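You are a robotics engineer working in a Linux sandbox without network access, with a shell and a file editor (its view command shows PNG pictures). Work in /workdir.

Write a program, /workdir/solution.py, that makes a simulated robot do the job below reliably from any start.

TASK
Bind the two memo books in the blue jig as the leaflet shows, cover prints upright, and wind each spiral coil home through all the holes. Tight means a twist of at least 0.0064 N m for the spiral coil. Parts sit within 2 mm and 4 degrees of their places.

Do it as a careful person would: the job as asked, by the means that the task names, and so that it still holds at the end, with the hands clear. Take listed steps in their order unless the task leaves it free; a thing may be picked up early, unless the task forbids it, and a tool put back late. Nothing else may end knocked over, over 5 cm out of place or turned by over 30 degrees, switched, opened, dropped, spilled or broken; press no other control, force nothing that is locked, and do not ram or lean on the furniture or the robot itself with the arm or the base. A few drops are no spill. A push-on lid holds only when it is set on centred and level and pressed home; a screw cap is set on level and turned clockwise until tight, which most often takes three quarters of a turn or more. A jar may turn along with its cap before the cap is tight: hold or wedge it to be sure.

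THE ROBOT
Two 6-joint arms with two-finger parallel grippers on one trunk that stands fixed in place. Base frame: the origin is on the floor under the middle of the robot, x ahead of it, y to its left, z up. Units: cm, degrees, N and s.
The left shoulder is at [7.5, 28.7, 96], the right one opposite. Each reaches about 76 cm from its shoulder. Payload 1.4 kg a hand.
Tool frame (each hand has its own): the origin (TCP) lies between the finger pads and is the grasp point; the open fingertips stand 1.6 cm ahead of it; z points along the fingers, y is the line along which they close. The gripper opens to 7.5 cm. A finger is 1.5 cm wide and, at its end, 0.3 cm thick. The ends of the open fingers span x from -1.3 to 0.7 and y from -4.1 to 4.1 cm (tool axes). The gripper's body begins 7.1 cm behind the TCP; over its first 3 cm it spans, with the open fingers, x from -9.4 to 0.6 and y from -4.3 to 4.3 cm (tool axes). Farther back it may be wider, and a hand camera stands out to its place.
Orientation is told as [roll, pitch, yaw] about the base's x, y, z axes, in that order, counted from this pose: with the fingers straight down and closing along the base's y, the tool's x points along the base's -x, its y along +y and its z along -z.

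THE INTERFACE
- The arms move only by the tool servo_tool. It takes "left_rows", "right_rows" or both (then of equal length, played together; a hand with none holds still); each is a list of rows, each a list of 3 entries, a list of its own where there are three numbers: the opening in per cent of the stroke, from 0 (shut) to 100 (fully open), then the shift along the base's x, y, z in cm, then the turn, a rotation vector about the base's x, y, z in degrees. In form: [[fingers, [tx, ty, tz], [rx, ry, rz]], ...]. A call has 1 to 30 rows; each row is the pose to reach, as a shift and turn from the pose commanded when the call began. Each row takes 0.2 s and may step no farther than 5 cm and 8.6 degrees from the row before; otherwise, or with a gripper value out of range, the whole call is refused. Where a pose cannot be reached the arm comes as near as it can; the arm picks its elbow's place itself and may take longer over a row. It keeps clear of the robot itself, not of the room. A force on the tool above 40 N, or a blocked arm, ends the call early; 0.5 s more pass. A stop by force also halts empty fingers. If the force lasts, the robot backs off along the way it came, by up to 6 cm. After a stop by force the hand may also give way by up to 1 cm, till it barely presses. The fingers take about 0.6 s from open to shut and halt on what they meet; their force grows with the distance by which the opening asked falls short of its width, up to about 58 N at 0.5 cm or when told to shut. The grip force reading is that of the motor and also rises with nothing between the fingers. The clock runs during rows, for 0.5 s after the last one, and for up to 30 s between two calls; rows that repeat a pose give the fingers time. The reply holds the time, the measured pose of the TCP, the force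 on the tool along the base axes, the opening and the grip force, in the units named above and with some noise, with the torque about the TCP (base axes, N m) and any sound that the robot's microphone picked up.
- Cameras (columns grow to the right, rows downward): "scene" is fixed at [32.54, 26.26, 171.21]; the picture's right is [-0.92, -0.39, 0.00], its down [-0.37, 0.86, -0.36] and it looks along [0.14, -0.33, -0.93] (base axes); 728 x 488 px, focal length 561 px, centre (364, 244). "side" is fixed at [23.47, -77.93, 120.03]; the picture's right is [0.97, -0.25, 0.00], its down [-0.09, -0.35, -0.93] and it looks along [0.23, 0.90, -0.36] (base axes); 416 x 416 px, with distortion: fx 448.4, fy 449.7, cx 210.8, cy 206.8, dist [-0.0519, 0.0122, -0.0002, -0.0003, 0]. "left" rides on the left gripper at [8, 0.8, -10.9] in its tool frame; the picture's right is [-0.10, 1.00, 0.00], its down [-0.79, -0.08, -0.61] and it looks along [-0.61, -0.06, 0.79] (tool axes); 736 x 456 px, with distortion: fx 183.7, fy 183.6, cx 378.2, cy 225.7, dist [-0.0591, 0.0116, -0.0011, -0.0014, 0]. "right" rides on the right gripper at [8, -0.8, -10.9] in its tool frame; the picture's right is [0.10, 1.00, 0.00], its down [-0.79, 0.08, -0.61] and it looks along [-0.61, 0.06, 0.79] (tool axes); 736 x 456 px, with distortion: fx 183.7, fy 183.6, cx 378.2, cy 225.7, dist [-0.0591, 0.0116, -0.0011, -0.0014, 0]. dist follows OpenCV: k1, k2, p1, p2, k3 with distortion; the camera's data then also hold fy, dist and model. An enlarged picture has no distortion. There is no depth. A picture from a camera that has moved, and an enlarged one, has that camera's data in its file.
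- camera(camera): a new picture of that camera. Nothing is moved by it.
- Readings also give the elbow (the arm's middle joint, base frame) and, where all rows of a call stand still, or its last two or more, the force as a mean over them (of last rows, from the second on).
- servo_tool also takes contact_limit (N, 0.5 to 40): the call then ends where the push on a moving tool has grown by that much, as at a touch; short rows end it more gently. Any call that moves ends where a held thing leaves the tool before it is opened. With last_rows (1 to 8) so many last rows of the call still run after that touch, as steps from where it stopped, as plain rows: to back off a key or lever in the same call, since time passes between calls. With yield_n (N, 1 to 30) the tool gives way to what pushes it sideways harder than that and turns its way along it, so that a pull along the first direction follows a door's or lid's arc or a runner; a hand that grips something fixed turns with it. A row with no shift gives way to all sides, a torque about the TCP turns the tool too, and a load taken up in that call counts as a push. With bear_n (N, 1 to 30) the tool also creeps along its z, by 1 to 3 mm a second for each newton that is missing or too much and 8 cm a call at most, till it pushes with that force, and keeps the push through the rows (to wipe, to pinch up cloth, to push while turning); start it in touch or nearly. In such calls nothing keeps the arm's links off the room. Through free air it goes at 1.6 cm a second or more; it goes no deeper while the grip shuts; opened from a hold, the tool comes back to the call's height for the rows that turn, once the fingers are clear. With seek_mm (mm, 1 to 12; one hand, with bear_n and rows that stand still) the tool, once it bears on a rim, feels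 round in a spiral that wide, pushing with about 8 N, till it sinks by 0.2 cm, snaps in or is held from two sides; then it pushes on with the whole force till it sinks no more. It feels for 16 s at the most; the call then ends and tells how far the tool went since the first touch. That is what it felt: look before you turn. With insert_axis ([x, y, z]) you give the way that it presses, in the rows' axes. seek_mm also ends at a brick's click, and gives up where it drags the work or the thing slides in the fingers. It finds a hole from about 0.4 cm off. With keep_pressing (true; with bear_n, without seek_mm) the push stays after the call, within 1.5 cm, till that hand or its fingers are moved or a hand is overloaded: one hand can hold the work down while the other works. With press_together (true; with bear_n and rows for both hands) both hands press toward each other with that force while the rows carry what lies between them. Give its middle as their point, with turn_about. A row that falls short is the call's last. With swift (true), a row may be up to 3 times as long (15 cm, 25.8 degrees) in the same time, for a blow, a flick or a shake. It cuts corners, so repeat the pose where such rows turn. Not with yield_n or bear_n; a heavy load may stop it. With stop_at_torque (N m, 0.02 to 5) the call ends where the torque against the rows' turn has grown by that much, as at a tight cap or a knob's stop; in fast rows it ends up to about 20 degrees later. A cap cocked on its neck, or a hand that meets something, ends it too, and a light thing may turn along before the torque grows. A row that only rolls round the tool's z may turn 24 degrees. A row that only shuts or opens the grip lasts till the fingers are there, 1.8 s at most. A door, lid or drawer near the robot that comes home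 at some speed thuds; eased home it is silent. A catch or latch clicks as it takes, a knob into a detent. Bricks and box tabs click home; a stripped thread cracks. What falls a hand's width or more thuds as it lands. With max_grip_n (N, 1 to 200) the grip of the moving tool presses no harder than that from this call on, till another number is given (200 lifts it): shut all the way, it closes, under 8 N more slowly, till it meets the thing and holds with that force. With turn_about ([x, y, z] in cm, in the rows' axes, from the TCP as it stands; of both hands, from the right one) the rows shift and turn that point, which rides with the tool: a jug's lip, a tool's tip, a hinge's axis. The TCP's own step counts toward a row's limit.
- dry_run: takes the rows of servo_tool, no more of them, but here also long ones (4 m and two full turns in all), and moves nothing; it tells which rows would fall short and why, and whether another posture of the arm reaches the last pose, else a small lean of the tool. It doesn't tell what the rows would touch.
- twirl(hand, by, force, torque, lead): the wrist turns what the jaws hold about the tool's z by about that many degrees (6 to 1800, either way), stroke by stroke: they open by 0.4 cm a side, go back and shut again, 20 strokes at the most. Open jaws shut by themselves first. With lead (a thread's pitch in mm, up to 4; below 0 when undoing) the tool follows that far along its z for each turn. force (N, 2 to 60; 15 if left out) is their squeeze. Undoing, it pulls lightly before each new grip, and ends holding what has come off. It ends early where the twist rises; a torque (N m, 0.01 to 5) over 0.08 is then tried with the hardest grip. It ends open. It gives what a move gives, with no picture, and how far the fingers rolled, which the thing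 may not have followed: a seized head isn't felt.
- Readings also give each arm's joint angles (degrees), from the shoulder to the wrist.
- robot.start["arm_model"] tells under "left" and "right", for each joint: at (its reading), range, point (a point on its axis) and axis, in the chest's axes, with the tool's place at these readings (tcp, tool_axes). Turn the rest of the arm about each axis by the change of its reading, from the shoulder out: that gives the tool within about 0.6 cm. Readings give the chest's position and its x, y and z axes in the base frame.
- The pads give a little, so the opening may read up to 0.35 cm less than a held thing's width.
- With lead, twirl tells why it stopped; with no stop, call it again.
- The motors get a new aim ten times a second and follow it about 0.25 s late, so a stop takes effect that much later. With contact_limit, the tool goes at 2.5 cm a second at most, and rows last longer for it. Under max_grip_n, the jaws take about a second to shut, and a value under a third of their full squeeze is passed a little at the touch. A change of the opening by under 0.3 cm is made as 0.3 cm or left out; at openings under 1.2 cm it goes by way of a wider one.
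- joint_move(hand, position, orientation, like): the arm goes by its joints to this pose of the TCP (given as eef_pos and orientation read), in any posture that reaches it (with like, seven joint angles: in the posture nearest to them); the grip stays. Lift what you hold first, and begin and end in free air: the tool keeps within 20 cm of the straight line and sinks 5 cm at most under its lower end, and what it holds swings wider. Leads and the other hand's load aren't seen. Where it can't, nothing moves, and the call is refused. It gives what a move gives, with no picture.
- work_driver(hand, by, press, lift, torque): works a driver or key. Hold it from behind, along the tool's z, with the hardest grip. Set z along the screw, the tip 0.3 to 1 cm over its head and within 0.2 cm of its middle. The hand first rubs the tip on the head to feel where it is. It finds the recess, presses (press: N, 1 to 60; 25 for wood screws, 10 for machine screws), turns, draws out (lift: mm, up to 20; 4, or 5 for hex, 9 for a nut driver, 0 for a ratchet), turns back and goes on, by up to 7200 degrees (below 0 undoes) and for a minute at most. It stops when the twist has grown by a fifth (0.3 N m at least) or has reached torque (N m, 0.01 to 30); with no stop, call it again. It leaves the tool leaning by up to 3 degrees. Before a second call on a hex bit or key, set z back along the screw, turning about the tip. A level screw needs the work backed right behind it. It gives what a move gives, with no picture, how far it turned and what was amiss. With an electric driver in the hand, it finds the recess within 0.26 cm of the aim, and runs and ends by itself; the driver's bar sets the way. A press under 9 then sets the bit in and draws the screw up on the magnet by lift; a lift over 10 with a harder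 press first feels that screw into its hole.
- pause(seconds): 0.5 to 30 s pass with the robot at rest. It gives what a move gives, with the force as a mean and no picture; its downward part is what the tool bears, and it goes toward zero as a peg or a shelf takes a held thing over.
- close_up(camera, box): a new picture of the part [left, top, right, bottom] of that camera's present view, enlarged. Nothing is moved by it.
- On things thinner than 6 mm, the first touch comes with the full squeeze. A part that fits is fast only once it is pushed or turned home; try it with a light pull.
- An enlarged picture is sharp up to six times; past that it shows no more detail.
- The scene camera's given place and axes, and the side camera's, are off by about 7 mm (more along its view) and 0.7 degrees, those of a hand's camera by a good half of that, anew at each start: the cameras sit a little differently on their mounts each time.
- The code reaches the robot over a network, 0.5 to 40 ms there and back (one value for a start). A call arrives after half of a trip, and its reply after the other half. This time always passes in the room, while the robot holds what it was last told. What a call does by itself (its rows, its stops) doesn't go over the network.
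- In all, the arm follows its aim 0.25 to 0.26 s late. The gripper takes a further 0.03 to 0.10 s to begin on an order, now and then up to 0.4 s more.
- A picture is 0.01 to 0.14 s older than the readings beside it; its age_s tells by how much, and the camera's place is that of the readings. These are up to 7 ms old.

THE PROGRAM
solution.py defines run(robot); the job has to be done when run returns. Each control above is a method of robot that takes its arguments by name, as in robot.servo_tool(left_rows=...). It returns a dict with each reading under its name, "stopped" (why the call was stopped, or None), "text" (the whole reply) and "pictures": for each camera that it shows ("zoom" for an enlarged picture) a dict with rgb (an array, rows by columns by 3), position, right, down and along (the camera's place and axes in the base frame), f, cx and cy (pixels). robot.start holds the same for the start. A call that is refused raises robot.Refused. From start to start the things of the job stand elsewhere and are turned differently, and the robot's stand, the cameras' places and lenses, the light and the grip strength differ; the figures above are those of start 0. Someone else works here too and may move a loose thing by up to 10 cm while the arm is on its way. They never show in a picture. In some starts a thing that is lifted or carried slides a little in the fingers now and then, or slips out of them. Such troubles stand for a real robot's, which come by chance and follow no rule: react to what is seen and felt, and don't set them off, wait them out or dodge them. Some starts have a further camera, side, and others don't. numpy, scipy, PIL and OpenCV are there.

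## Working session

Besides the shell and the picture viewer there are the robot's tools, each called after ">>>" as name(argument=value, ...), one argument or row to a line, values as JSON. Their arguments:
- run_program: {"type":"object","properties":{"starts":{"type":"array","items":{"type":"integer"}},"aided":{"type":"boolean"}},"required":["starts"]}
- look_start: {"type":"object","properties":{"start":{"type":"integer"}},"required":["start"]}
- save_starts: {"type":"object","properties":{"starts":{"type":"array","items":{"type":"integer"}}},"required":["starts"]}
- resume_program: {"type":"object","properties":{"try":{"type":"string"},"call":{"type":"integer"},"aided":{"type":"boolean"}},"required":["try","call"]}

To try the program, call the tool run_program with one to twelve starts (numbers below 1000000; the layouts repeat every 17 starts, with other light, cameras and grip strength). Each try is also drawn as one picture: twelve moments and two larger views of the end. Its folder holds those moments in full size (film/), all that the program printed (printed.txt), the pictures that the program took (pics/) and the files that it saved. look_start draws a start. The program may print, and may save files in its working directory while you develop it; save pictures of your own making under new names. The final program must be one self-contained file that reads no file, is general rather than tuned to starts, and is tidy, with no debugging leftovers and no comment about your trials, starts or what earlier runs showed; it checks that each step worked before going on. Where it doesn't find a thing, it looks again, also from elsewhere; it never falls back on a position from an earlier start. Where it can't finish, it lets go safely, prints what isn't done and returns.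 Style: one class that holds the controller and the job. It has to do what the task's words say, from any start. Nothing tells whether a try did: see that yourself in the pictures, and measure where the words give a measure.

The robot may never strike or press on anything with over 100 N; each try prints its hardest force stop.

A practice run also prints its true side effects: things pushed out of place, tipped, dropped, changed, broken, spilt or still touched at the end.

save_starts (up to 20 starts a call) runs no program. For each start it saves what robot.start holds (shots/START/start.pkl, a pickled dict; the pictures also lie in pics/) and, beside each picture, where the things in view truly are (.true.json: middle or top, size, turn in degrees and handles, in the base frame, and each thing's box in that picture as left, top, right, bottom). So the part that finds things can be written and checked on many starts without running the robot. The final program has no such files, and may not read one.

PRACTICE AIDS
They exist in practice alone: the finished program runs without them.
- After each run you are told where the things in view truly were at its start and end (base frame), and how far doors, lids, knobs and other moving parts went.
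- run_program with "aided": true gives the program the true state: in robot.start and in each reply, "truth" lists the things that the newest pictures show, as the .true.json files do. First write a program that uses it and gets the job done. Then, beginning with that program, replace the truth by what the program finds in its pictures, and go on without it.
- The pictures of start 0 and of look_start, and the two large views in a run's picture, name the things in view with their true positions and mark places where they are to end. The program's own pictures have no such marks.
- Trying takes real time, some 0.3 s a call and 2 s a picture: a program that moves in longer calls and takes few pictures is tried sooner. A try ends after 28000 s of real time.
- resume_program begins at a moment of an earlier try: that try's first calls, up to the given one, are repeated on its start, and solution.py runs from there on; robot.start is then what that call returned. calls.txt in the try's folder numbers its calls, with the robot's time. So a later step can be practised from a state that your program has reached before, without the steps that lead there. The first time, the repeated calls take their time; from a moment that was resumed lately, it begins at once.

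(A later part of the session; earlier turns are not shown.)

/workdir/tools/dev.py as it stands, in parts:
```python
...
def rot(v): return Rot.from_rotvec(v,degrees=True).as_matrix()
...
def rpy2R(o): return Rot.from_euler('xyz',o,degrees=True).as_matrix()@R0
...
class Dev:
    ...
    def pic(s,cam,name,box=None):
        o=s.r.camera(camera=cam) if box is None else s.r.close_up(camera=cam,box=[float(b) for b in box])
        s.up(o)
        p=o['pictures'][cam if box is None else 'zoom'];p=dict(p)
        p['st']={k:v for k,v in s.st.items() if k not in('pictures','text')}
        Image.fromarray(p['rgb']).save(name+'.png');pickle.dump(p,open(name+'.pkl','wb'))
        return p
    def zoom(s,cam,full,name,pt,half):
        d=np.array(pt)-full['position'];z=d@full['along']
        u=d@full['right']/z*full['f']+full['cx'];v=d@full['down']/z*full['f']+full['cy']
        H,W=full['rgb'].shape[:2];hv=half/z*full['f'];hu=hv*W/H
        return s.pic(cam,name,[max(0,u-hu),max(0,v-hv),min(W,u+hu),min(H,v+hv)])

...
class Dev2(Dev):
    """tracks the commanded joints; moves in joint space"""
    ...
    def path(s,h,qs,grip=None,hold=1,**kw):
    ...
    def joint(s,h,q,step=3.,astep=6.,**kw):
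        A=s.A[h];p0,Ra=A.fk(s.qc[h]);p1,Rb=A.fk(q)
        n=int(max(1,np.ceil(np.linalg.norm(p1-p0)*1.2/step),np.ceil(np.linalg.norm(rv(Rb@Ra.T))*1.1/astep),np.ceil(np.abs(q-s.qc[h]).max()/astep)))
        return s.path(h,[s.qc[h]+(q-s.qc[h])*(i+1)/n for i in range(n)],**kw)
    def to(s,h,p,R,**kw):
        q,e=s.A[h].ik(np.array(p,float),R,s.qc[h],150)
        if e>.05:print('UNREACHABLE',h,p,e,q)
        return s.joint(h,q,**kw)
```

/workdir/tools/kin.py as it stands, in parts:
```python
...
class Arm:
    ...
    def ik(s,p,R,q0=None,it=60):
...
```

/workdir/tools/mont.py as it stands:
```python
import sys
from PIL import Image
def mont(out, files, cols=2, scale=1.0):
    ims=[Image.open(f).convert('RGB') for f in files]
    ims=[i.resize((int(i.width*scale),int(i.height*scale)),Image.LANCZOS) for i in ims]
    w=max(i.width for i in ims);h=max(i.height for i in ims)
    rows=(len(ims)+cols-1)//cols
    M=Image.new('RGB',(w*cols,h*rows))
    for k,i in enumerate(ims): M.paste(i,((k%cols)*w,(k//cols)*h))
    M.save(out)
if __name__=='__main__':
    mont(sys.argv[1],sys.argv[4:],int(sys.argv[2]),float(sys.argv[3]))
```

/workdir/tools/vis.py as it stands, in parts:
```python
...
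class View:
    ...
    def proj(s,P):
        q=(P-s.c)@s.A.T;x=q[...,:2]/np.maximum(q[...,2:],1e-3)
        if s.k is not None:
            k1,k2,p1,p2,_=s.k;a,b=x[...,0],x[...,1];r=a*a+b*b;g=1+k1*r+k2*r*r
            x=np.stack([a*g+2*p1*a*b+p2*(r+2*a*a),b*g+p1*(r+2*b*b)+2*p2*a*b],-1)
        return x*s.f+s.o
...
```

>>> run_program(
  starts=[9],
)

```text
start 9: the program ran to its end; ended at 45 s after 32 calls; force stops 0; side effects: none; picture: runs/006_start9/film.png
truly, at the start (base frame, cm): back board middle [43.6, 29.9, 78.4], turned -88.0 degrees; squared block middle [40.0, 29.8, 78.4], turned -88.0 degrees; ruled block middle [36.4, 29.6, 78.4], turned -88.0 degrees; front cover middle [32.8, 29.5, 78.4], turned -88.0 degrees; back board middle [43.9, -19.1, 78.4], turned -86.0 degrees; squared block middle [40.3, -19.3, 78.4], turned -86.0 degrees; ruled block middle [36.8, -19.5, 78.4], turned -86.0 degrees; front cover middle [33.2, -19.8, 78.4], turned -86.0 degrees; spiral coil middle [41.0, 17.4, 80.1], turned -81.0 degrees; spiral coil middle [42.2, 9.5, 80.1], turned -81.0 degrees; sheet rack middle [38.6, -19.4, 75.3], turned -86.0 degrees; peg board middle [41.6, 13.4, 76.1], turned -81.0 degrees; sheet rack middle [38.2, 29.7, 75.3], turned -88.0 degrees; parts bin middle [17.0, 59.0, 109.3], turned 0.0 degrees
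truly, at the end (base frame, cm): back board middle [43.6, 29.9, 78.4], turned -88.0 degrees; squared block middle [40.0, 29.8, 78.4], turned -88.0 degrees; ruled block middle [36.4, 29.6, 78.4], turned -88.0 degrees; front cover middle [32.8, 29.5, 78.4], turned -88.0 degrees; back board middle [43.9, -19.1, 78.4], turned -86.0 degrees; squared block middle [40.3, -19.3, 78.4], turned -86.0 degrees; ruled block middle [36.8, -19.5, 78.4], turned -86.0 degrees; front cover middle [33.2, -19.8, 78.4], turned -86.0 degrees; spiral coil middle [41.0, 17.4, 80.1], turned -81.0 degrees; spiral coil middle [42.2, 9.5, 80.1], turned -81.0 degrees; peg board middle [41.6, 13.4, 76.1], turned -81.0 degrees; sheet rack middle [38.2, 29.7, 75.3], turned -88.0 degrees; sheet rack middle [38.6, -19.4, 75.3], turned -86.0 degrees; leaflet middle [75.7, 0.3, 87.3], turned -93.0 degrees
.26 -2.41] lag [ 0.45  0.05 -0.36  0.34  0.26  0.41] F [-0.9, 1.1, -0.5] [-0.02, -0.02, -0.04]
-1.5 t 26.5 dq [-1.83 -2.04 -1.58 -2.19 -2.18 -2.19] lag [0.33 0.54 0.08 0.69 0.68 0.69] F [-1.0, 1.0, 0.0] [-0.06, -0.05, -0.05]
-1 t 27.4 dq [-1.16 -2.02 -1.5  -1.74 -1.74 -1.86] lag [0.16 1.02 0.5  0.74 0.74 0.86] F [-1.1, 2.3, 1.0] [-0.05, -0.03, -0.04]
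-0.5 t 28.4 dq [-0.8  -1.46 -1.26 -1.3  -1.43 -1.14] lag [0.3  0.96 0.76 0.8  0.93 0.64] F [-0.7, -0.4, 2.1] [-0.04, -0.04, -0.07]
0 t 29.3 dq [-0.3  -1.2  -0.31 -1.14 -0.81 -0.43] lag [0.3  1.2  0.31 1.14 0.81 0.43] F [-0.4, 0.4, 1.3] [-0.02, -0.04, -0.05]
0.2 t 30.2 dq [-0.22 -0.94 -0.16 -1.01 -0.8  -0.48] lag [0.42 1.14 0.36 1.21 1.   0.68] F [-0.4, 0.4, -0.1] [-0.06, -0.07, -0.06]
0.4 t 31.1 dq [ 0.07 -0.6  -0.12 -0.9  -0.65 -0.38] lag [0.33 1.   0.52 1.3  1.05 0.78] F [-0.6, 1.0, 1.7] [-0.02, -0.06, -0.08]
0.6 t 32.1 dq [ 0.2  -0.36  0.07 -0.6  -0.37  0.05] lag [0.4  0.96 0.53 1.2  0.97 0.55] F [1.1, -0.1, 2.3] [-0.05, -0.03, -0.07]
wait t 34.8 dq [ 0.23 -0.33  0.17 -0.6  -0.29  0.1 ] lag [0.37 0.93 0.43 1.2  0.89 0.5 ] F [-0.2, 0.0, 1.4] [-0.05, -0.05, -0.08]
fast+8 t 36.5 dq [7.66 7.53 7.24 7.2  6.85 7.38] lag [0.34 0.47 0.76 0.8  1.15 0.62] F [0.6, 1.0, 0.8] [-0.07, -0.01, -0.07]
wait t 37.9 dq [7.64 7.52 7.27 7.2  6.86 7.46] lag [0.36 0.48 0.73 0.8  1.14 0.54] F [0.3, 1.7, 1.6] [-0.06, -0.01, -0.08]
slow0 t 43.6 dq [0.16 1.2  1.31 0.78 0.41 0.57] lag [-0.16 -1.2  -1.31 -0.78 -0.41 -0.57] F [0.2, -1.2, -2.7] [0.05, 0.06, 0.08]
wait t 45.0 dq [0.16 1.15 1.35 0.68 0.44 0.55] lag [-0.16 -1.15 -1.35 -0.68 -0.44 -0.55] F [-0.3, -0.8, -3.0] [0.05, 0.06, 0.03]
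time: 45.0
left_eef_pos: [45.0, 16.38, 90.33]
left_orientation: [1.5, -32.2, -0.3]
left_ft_force: [-0.3, -0.8, -3.0]
left_mean force: [-0.11, -0.7, -2.49]
left_wrist_torque: [0.05, 0.06, 0.03]
left_opening: 7.51
left_gripper_force: 0.1
left_joint angles: [22.5, 15.7, 0.0, 107.1, 27.5, 103.0, 19.1]
left_elbow: [14.51, 26.51, 121.4]
right_eef_pos: [30.27, -35.13, 99.8]
right_orientation: [-0.7, 0.3, -0.4]
right_ft_force: [2.4, -0.3, 0.3]
right_mean force: [1.97, -0.11, 0.8]
right_wrist_torque: [-0.03, -0.05, -0.07]
right_opening: 7.51
right_gripper_force: 0.0
right_joint angles: [-9.8, 4.4, 0.0, 95.9, 79.8, 90.7, -9.4]
right_elbow: [9.99, -30.69, 122.29]
left joints allow a turn about the tool's z of: [140.0, -100.0]
chest position: [-0.01, -0.01, 96.01]
chest axes: [[1.0, 0.0, 0.0], [0.0, 1.0, 0.0], [0.0, 0.0, 1.0]]
[ 0.01 -0.02 -0.06  0.12 -0.03 -0.05]
```

```bash
cd /workdir; head -42 runs/006_start9/printed.txt; tail -1 runs/006_start9/printed.txt
```

```text
[ 22.33  14.57 105.81  26.7  102.58  18.6 ]
arr t 6.2 dq [ 0.36 -0.96 -1.05  1.55 -0.68  0.76] lag [-0.36  0.96  1.05 -1.55  0.68 -0.76] F [0.5, -1.5, 2.0] [-0.05, 0.08, -0.02]
wait t 7.8 dq [ 0.31 -1.03 -0.77  1.11 -0.7   0.59] lag [-0.31  1.03  0.77 -1.11  0.7  -0.59] F [0.4, -0.4, 2.0] [-0.02, 0.1, 0.02]
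wait t 9.3 dq [ 0.34 -1.01 -0.8   1.25 -0.62  0.65] lag [-0.34  1.01  0.8  -1.25  0.62 -0.65] F [-0.1, -0.4, 2.1] [-0.03, 0.1, 0.02]
wait t 10.8 dq [ 0.32 -1.03 -0.72  1.19 -0.63  0.63] lag [-0.32  1.03  0.72 -1.19  0.63 -0.63] F [-0.2, -1.2, 2.1] [-0.03, 0.09, 0.0]
3 t 12.1 dq [2.81 1.88 2.46 2.23 2.   2.41] lag [0.19 1.12 0.54 0.77 1.   0.59] F [0.0, 0.7, 2.0] [-0.02, -0.04, -0.11]
3.3 t 13.1 dq [3.13 2.02 2.69 2.46 2.38 2.64] lag [0.17 1.28 0.61 0.84 0.92 0.66] F [0.2, 1.4, 2.4] [-0.06, -0.04, -0.06]
3.6 t 14.0 dq [3.49 2.28 3.21 2.7  2.93 3.17] lag [0.11 1.32 0.39 0.9  0.67 0.43] F [-0.1, 0.7, 1.6] [-0.04, -0.06, -0.1]
4 t 14.9 dq [3.78 2.97 3.39 3.14 3.12 3.33] lag [0.22 1.03 0.61 0.86 0.88 0.67] F [-0.3, 0.5, 2.8] [-0.02, -0.02, -0.08]
3.7 t 15.9 dq [3.79 2.98 3.36 3.19 3.22 3.35] lag [-0.09  0.72  0.34  0.51  0.48  0.35] F [-0.5, 0.8, 0.4] [-0.1, -0.06, -0.03]
3.4 t 16.8 dq [3.48 2.89 3.43 3.17 3.12 3.33] lag [-0.08  0.51 -0.03  0.23  0.28  0.07] F [-0.7, -0.2, 0.5] [-0.01, 0.0, -0.03]
3 t 17.7 dq [3.3  2.89 3.42 3.16 3.09 3.25] lag [-0.3   0.11 -0.42 -0.16 -0.09 -0.25] F [-0.4, -0.9, -0.3] [0.0, 0.03, 0.01]
2.5 t 18.6 dq [2.98 2.94 3.03 3.29 3.11 3.29] lag [-0.48 -0.44 -0.53 -0.79 -0.61 -0.79] F [-1.5, 0.9, -1.3] [0.04, 0.0, 0.06]
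2 t 19.6 dq [2.31 2.91 3.05 2.9  2.49 2.77] lag [-0.31 -0.91 -1.05 -0.9  -0.49 -0.77] F [-1.1, 0.2, -2.0] [0.05, 0.06, 0.04]
1.5 t 20.5 dq [1.93 2.85 2.39 2.41 2.26 2.47] lag [-0.43 -1.35 -0.89 -0.91 -0.76 -0.97] F [0.2, -1.1, -2.9] [0.05, 0.04, 0.01]
1 t 21.4 dq [1.42 2.32 1.88 1.79 1.74 1.69] lag [-0.42 -1.32 -0.88 -0.79 -0.74 -0.69] F [0.8, -0.9, -2.2] [0.05, 0.06, 0.08]
0 t 22.4 dq [0.45 1.02 1.26 0.72 0.82 0.68] lag [-0.45 -1.02 -1.26 -0.72 -0.82 -0.68] F [-0.9, -0.1, -2.6] [0.04, 0.07, 0.09]
-3 t 23.7 dq [-2.8  -2.08 -1.56 -2.5  -2.26 -2.47] lag [-0.2  -0.92 -1.44 -0.5  -0.74 -0.53] F [-0.3, -1.0, -1.9] [0.01, 0.04, 0.08]
-2.5 t 24.6 dq [-2.68 -2.03 -1.69 -2.35 -2.37 -2.44] lag [ 0.18 -0.47 -0.81 -0.15 -0.13 -0.06] F [1.1, -0.1, -1.5] [-0.01, 0.0, 0.03]
-2 t 25.6 dq [-2.45 -2.05 -1.64 -2.34 -2.26 -2.41] lag [ 0.45  0.05 -0.36  0.34  0.26  0.41] F [-0.9, 1.1, -0.5] [-0.02, -0.02, -0.04]
-1.5 t 26.5 dq [-1.83 -2.04 -1.58 -2.19 -2.18 -2.19] lag [0.33 0.54 0.08 0.69 0.68 0.69] F [-1.0, 1.0, 0.0] [-0.06, -0.05, -0.05]
-1 t 27.4 dq [-1.16 -2.02 -1.5  -1.74 -1.74 -1.86] lag [0.16 1.02 0.5  0.74 0.74 0.86] F [-1.1, 2.3, 1.0] [-0.05, -0.03, -0.04]
-0.5 t 28.4 dq [-0.8  -1.46 -1.26 -1.3  -1.43 -1.14] lag [0.3  0.96 0.76 0.8  0.93 0.64] F [-0.7, -0.4, 2.1] [-0.04, -0.04, -0.07]
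0 t 29.3 dq [-0.3  -1.2  -0.31 -1.14 -0.81 -0.43] lag [0.3  1.2  0.31 1.14 0.81 0.43] F [-0.4, 0.4, 1.3] [-0.02, -0.04, -0.05]
0.2 t 30.2 dq [-0.22 -0.94 -0.16 -1.01 -0.8  -0.48] lag [0.42 1.14 0.36 1.21 1.   0.68] F [-0.4, 0.4, -0.1] [-0.06, -0.07, -0.06]
0.4 t 31.1 dq [ 0.07 -0.6  -0.12 -0.9  -0.65 -0.38] lag [0.33 1.   0.52 1.3  1.05 0.78] F [-0.6, 1.0, 1.7] [-0.02, -0.06, -0.08]
0.6 t 32.1 dq [ 0.2  -0.36  0.07 -0.6  -0.37  0.05] lag [0.4  0.96 0.53 1.2  0.97 0.55] F [1.1, -0.1, 2.3] [-0.05, -0.03, -0.07]
wait t 34.8 dq [ 0.23 -0.33  0.17 -0.6  -0.29  0.1 ] lag [0.37 0.93 0.43 1.2  0.89 0.5 ] F [-0.2, 0.0, 1.4] [-0.05, -0.05, -0.08]
fast+8 t 36.5 dq [7.66 7.53 7.24 7.2  6.85 7.38] lag [0.34 0.47 0.76 0.8  1.15 0.62] F [0.6, 1.0, 0.8] [-0.07, -0.01, -0.07]
wait t 37.9 dq [7.64 7.52 7.27 7.2  6.86 7.46] lag [0.36 0.48 0.73 0.8  1.14 0.54] F [0.3, 1.7, 1.6] [-0.06, -0.01, -0.08]
slow0 t 43.6 dq [0.16 1.2  1.31 0.78 0.41 0.57] lag [-0.16 -1.2  -1.31 -0.78 -0.41 -0.57] F [0.2, -1.2, -2.7] [0.05, 0.06, 0.08]
wait t 45.0 dq [0.16 1.15 1.35 0.68 0.44 0.55] lag [-0.16 -1.15 -1.35 -0.68 -0.44 -0.55] F [-0.3, -0.8, -3.0] [0.05, 0.06, 0.03]
time: 45.0
left_eef_pos: [45.0, 16.38, 90.33]
left_orientation: [1.5, -32.2, -0.3]
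left_ft_force: [-0.3, -0.8, -3.0]
left_mean force: [-0.11, -0.7, -2.49]
left_wrist_torque: [0.05, 0.06, 0.03]
left_opening: 7.51
left_gripper_force: 0.1
left_joint angles: [22.5, 15.7, 0.0, 107.1, 27.5, 103.0, 19.1]
left_elbow: [14.51, 26.51, 121.4]
[ 0.01 -0.02 -0.06  0.12 -0.03 -0.05]
```

```bash
cd /workdir; cat > solution.py <<'EOF'
import sys; sys.path.insert(0,'/workdir/tools')
from dev import *
from vis import View
def frame(tilt):
    t=np.radians(tilt);return np.array([-np.cos(t),0,np.sin(t)]),np.array([0,1.,0]),np.array([np.sin(t),0,np.cos(t)])
def sheet_tool(h,tilt,phi):
    N,Y,U=frame(tilt);sg=1 if h=='left' else -1;f=np.radians(phi)
    z=-(np.cos(f)*U+np.sin(f)*sg*Y);x=np.cos(f)*sg*Y-np.sin(f)*U
    return np.c_[x,np.cross(z,x),z]
def coil_tool(alpha,az):
    N,Y,U=frame(15);D=rot(U*az)@N;f=np.radians(alpha)
    z=-(np.cos(f)*U+np.sin(f)*D);x=np.cos(f)*D-np.sin(f)*U
    return np.c_[x,np.cross(z,x),z]
def run(robot):
    d=Dev2(robot)
    home={'left':[30,36,98],'right':[30,-36,98]}
    for h in home:d.to(h,home[h],rpy2R([0,0,0]))
    f=d.pic('scene','scene');v=View(f)
    X,Y=np.meshgrid(np.arange(42,68,.2),np.arange(-20,32,.2));uv=v.proj(np.stack([X,Y,X*0+77],-1)).round().astype(int)
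    c=f['rgb'][uv[...,1].clip(0,487),uv[...,0].clip(0,727)].astype(float);m=(c[...,2]>c[...,0]*1.2)&(c[...,1]>c[...,0]*1.1)
    J=np.array([np.median(X[m]),np.median(Y[m])+.5,74]);print('J',J)
    d.zoom('scene',f,'scenez',J+[0,0,2],16)
    k=0
    for h in home:
        sg=1 if h=='left' else -1
        d.pic(h,f'fing_{h}',[300,150,456,290])
        L=[([J[0]-18,J[1]+sg*12,94],rpy2R([0,0,0])),([J[0]-14,J[1]+sg*4,92],rot([0,-20,0])@rpy2R([0,0,-sg*25])),([J[0]-20,J[1]+sg*22,92],rpy2R([0,0,-sg*60])),
           ([J[0]-14,J[1]+sg*22,90],sheet_tool(h,0,30)),([J[0]-4,J[1]+sg*16,90],sheet_tool(h,-15,30)),([J[0]-2,J[1]+sg*12,86],sheet_tool(h,-15,35)),([J[0]-3,J[1]+sg*14,88],sheet_tool(h,-20,35)),
           ([J[0]-5,J[1]+sg*6,92],coil_tool(40,-sg*50)),([J[0]-3,J[1]+sg*6,88],coil_tool(45,-sg*20)),([J[0]-3,J[1]+sg*6,88],coil_tool(45,sg*25)),([J[0]-3,J[1]+sg*6,88],coil_tool(45,-sg*20)),([J[0]-14,J[1]+sg*2,92],coil_tool(30,0)),([J[0]-18,J[1]+sg*12,94],rpy2R([0,0,0]))]
        for p,R in L:
            q,e=d.A[h].ik(np.array(p,float),R,d.qc[h],150)
            if e>.05 or q[2]<30:print('skip',h,p,e,q);continue
            d.joint(h,q,hold=3)
            f=d.pic(h,f'f{k:02d}_{h}');v=View(f)
            uv=v.proj(J+np.array([[x,y,z] for x in(-5,5) for y in np.linspace(-18,18,7) for z in(0,7)]))
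            a=np.maximum(uv.min(0)-8,0);b=np.minimum(uv.max(0)+8,[736,456])
            d.pic(h,f'z{k:02d}_{h}',np.r_[a,b]);k+=1
        d.to(h,home[h],rpy2R([0,0,0]))
    pickle.dump((d.log,J,{k:v for k,v in robot.start.items() if k!='pictures'}),open('log.pkl','wb'))
EOF
```

```text
(no output)
```

>>> run_program(
  starts=[9,4,10],
)

```text
start 9: the program ran to its end; ended at 84 s after 83 calls; force stops 0; side effects: none; picture: runs/007_start9/film.png
truly, at the start (base frame, cm): back board middle [43.6, 29.9, 78.4], turned -88.0 degrees; squared block middle [40.0, 29.8, 78.4], turned -88.0 degrees; ruled block middle [36.4, 29.6, 78.4], turned -88.0 degrees; front cover middle [32.8, 29.5, 78.4], turned -88.0 degrees; back board middle [43.9, -19.1, 78.4], turned -86.0 degrees; squared block middle [40.3, -19.3, 78.4], turned -86.0 degrees; ruled block middle [36.8, -19.5, 78.4], turned -86.0 degrees; front cover middle [33.2, -19.8, 78.4], turned -86.0 degrees; spiral coil middle [41.0, 17.4, 80.1], turned -81.0 degrees; spiral coil middle [42.2, 9.5, 80.1], turned -81.0 degrees; sheet rack middle [38.6, -19.4, 75.3], turned -86.0 degrees; peg board middle [41.6, 13.4, 76.1], turned -81.0 degrees; sheet rack middle [38.2, 29.7, 75.3], turned -88.0 degrees; parts bin middle [17.0, 59.0, 109.3], turned 0.0 degrees
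truly, at the end (base frame, cm): back board middle [43.6, 29.9, 78.4], turned -88.0 degrees; squared block middle [40.0, 29.8, 78.4], turned -88.0 degrees; ruled block middle [36.4, 29.6, 78.4], turned -88.0 degrees; front cover middle [32.8, 29.5, 78.4], turned -88.0 degrees; back board middle [43.9, -19.1, 78.4], turned -86.0 degrees; squared block middle [40.3, -19.3, 78.4], turned -86.0 degrees; ruled block middle [36.8, -19.5, 78.4], turned -86.0 degrees; front cover middle [33.2, -19.8, 78.4], turned -86.0 degrees; spiral coil middle [41.0, 17.4, 80.1], turned -81.0 degrees; spiral coil middle [42.2, 9.5, 80.1], turned -81.0 degrees; sheet rack middle [38.2, 29.7, 75.3], turned -88.0 degrees; parts bin middle [17.0, 59.0, 109.3], turned 0.0 degrees; sheet rack middle [38.6, -19.4, 75.3], turned -86.0 degrees; peg board middle [41.6, 13.4, 76.1], turned -81.0 degrees; type galley middle [46.5, -70.5, 74.4], turned -90.0 degrees
J [56.2  2.3 74. ]
skip right [np.float64(53.2000000000002), np.float64(-3.7000000000000774), 88] 0.0008971971766302351 [ 34.56   71.025  16.605  79.786 119.567  53.72 ]

start 4: the program ran to its end; ended at 65 s after 62 calls; force stops 0; side effects: none; picture: runs/007_start4/film.png
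truly, at the start (base frame, cm): back board middle [49.7, 32.0, 78.4], turned -87.0 degrees; squared block middle [46.1, 31.8, 78.4], turned -87.0 degrees; ruled block middle [42.5, 31.6, 78.4], turned -87.0 degrees; front cover middle [38.9, 31.4, 78.4], turned -87.0 degrees; back board middle [56.1, -10.0, 78.4], turned -80.0 degrees; squared block middle [52.5, -10.7, 78.4], turned -80.0 degrees; ruled block middle [49.0, -11.3, 78.4], turned -80.0 degrees; front cover middle [45.5, -12.0, 78.4], turned -80.0 degrees; spiral coil middle [44.6, 11.0, 80.1], turned -98.0 degrees; spiral coil middle [43.5, 3.1, 80.1], turned -98.0 degrees; peg board middle [44.0, 7.0, 76.1], turned -98.0 degrees; sheet rack middle [44.3, 31.7, 75.3], turned -87.0 degrees; sheet rack middle [50.8, -11.0, 75.3], turned -80.0 degrees
truly, at the end (base frame, cm): back board middle [49.7, 32.0, 78.4], turned -87.0 degrees; squared block middle [46.1, 31.8, 78.4], turned -87.0 degrees; ruled block middle [42.5, 31.6, 78.4], turned -87.0 degrees; front cover middle [38.9, 31.4, 78.4], turned -87.0 degrees; back board middle [56.1, -10.0, 78.4], turned -80.0 degrees; squared block middle [52.5, -10.7, 78.4], turned -80.0 degrees; ruled block middle [49.0, -11.3, 78.4], turned -80.0 degrees; front cover middle [45.5, -12.0, 78.4], turned -80.0 degrees; spiral coil middle [44.6, 11.0, 80.1], turned -98.0 degrees; spiral coil middle [43.5, 3.1, 80.1], turned -98.0 degrees; sheet rack middle [44.3, 31.7, 75.3], turned -87.0 degrees; parts bin middle [22.0, 64.0, 109.3], turned 0.0 degrees; sheet rack middle [50.8, -11.0, 75.3], turned -80.0 degrees; peg board middle [44.0, 7.0, 76.1], turned -98.0 degrees; type galley middle [51.5, -65.5, 74.4], turned -90.0 degrees
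J [61.2  8.5 74. ]
skip right [np.float64(43.20000000000027), np.float64(-3.5000000000000995), 94] 6.974010837041113 [32.471 57.6   26.802 88.    89.964 32.597]
skip right [np.float64(47.20000000000027), np.float64(4.4999999999999005), 92] 1.4585255706475126 [ 42.812  62.633  24.08   76.701 103.426  15.743]
skip right [np.float64(56.20000000000027), np.float64(2.4999999999999005), 92] 2.1999956195348185 [ 28.417  74.905   3.046  73.517  70.395 -12.169]
skip right [np.float64(58.20000000000027), np.float64(2.4999999999999005), 88] 0.9509454402663373 [31.499 78.256  4.545 65.    91.922 13.003]
skip right [np.float64(58.20000000000027), np.float64(2.4999999999999005), 88] 5.283124323707713 [ 36.683  69.27   24.14   68.538 119.802  53.648]
skip right [np.float64(58.20000000000027), np.float64(2.4999999999999005), 88] 0.9509454402663373 [31.499 78.256  4.545 65.    91.922 13.003]
skip right [np.float64(47.20000000000027), np.float64(6.4999999999999005), 92] 2.4306920426372027 [41.556 65.293 19.189 79.985 99.843 40.419]
skip right [np.float64(43.20000000000027), np.float64(-3.5000000000000995), 94] 7.616958881399034 [32.475 58.341 25.307 88.    89.97  32.563]

start 10: the program ran to its end; ended at 81 s after 83 calls; force stops 0; side effects: none; picture: runs/007_start10/film.png
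truly, at the start (base frame, cm): back board middle [42.5, 27.4, 78.4], turned -106.0 degrees; squared block middle [39.1, 28.4, 78.4], turned -106.0 degrees; ruled block middle [35.6, 29.4, 78.4], turned -106.0 degrees; front cover middle [32.1, 30.3, 78.4], turned -106.0 degrees; back board middle [43.2, -5.5, 78.4], turned -87.0 degrees; squared block middle [39.6, -5.6, 78.4], turned -87.0 degrees; ruled block middle [36.0, -5.8, 78.4], turned -87.0 degrees; front cover middle [32.4, -6.0, 78.4], turned -87.0 degrees; spiral coil middle [37.7, 15.0, 80.1], turned -62.0 degrees; spiral coil middle [41.5, 8.0, 80.1], turned -62.0 degrees; sheet rack middle [37.3, 28.9, 75.3], turned -106.0 degrees; peg board middle [39.6, 11.5, 76.1], turned -62.0 degrees; type galley middle [41.5, -65.5, 74.4], turned -90.0 degrees; sheet rack middle [37.8, -5.7, 75.3], turned -87.0 degrees; leaflet middle [70.1, 8.8, 87.3], turned -90.0 degrees
truly, at the end (base frame, cm): back board middle [42.5, 27.4, 78.4], turned -106.0 degrees; squared block middle [39.1, 28.4, 78.4], turned -106.0 degrees; ruled block middle [35.6, 29.4, 78.4], turned -106.0 degrees; front cover middle [32.1, 30.3, 78.4], turned -106.0 degrees; back board middle [43.2, -5.5, 78.4], turned -87.0 degrees; squared block middle [39.6, -5.6, 78.4], turned -87.0 degrees; ruled block middle [36.0, -5.8, 78.4], turned -87.0 degrees; front cover middle [32.4, -6.0, 78.4], turned -87.0 degrees; spiral coil middle [37.7, 15.0, 80.1], turned -62.0 degrees; spiral coil middle [41.5, 8.0, 80.1], turned -62.0 degrees; sheet rack middle [37.3, 28.9, 75.3], turned -106.0 degrees; peg board middle [39.6, 11.5, 76.1], turned -62.0 degrees; parts bin middle [12.0, 64.0, 109.3], turned 0.0 degrees; sheet rack middle [37.8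, -5.7, 75.3], turned -87.0 degrees; type galley middle [41.5, -65.5, 74.4], turned -90.0 degrees
J [50.6  7.9 74. ]
skip right [np.float64(47.60000000000012), np.float64(1.8999999999999027), 88] 0.0007181124054072849 [ 43.176  67.513  23.349  81.517 121.084  63.537]
```

```bash
cd /workdir/runs/007_start9; python3 ../../tools/mont.py ../../v/a.png 3 0.7 f0[1-9]_left.png f1[16-8]_*.png f20*.png f21*.png
```

```text
(no output)
```

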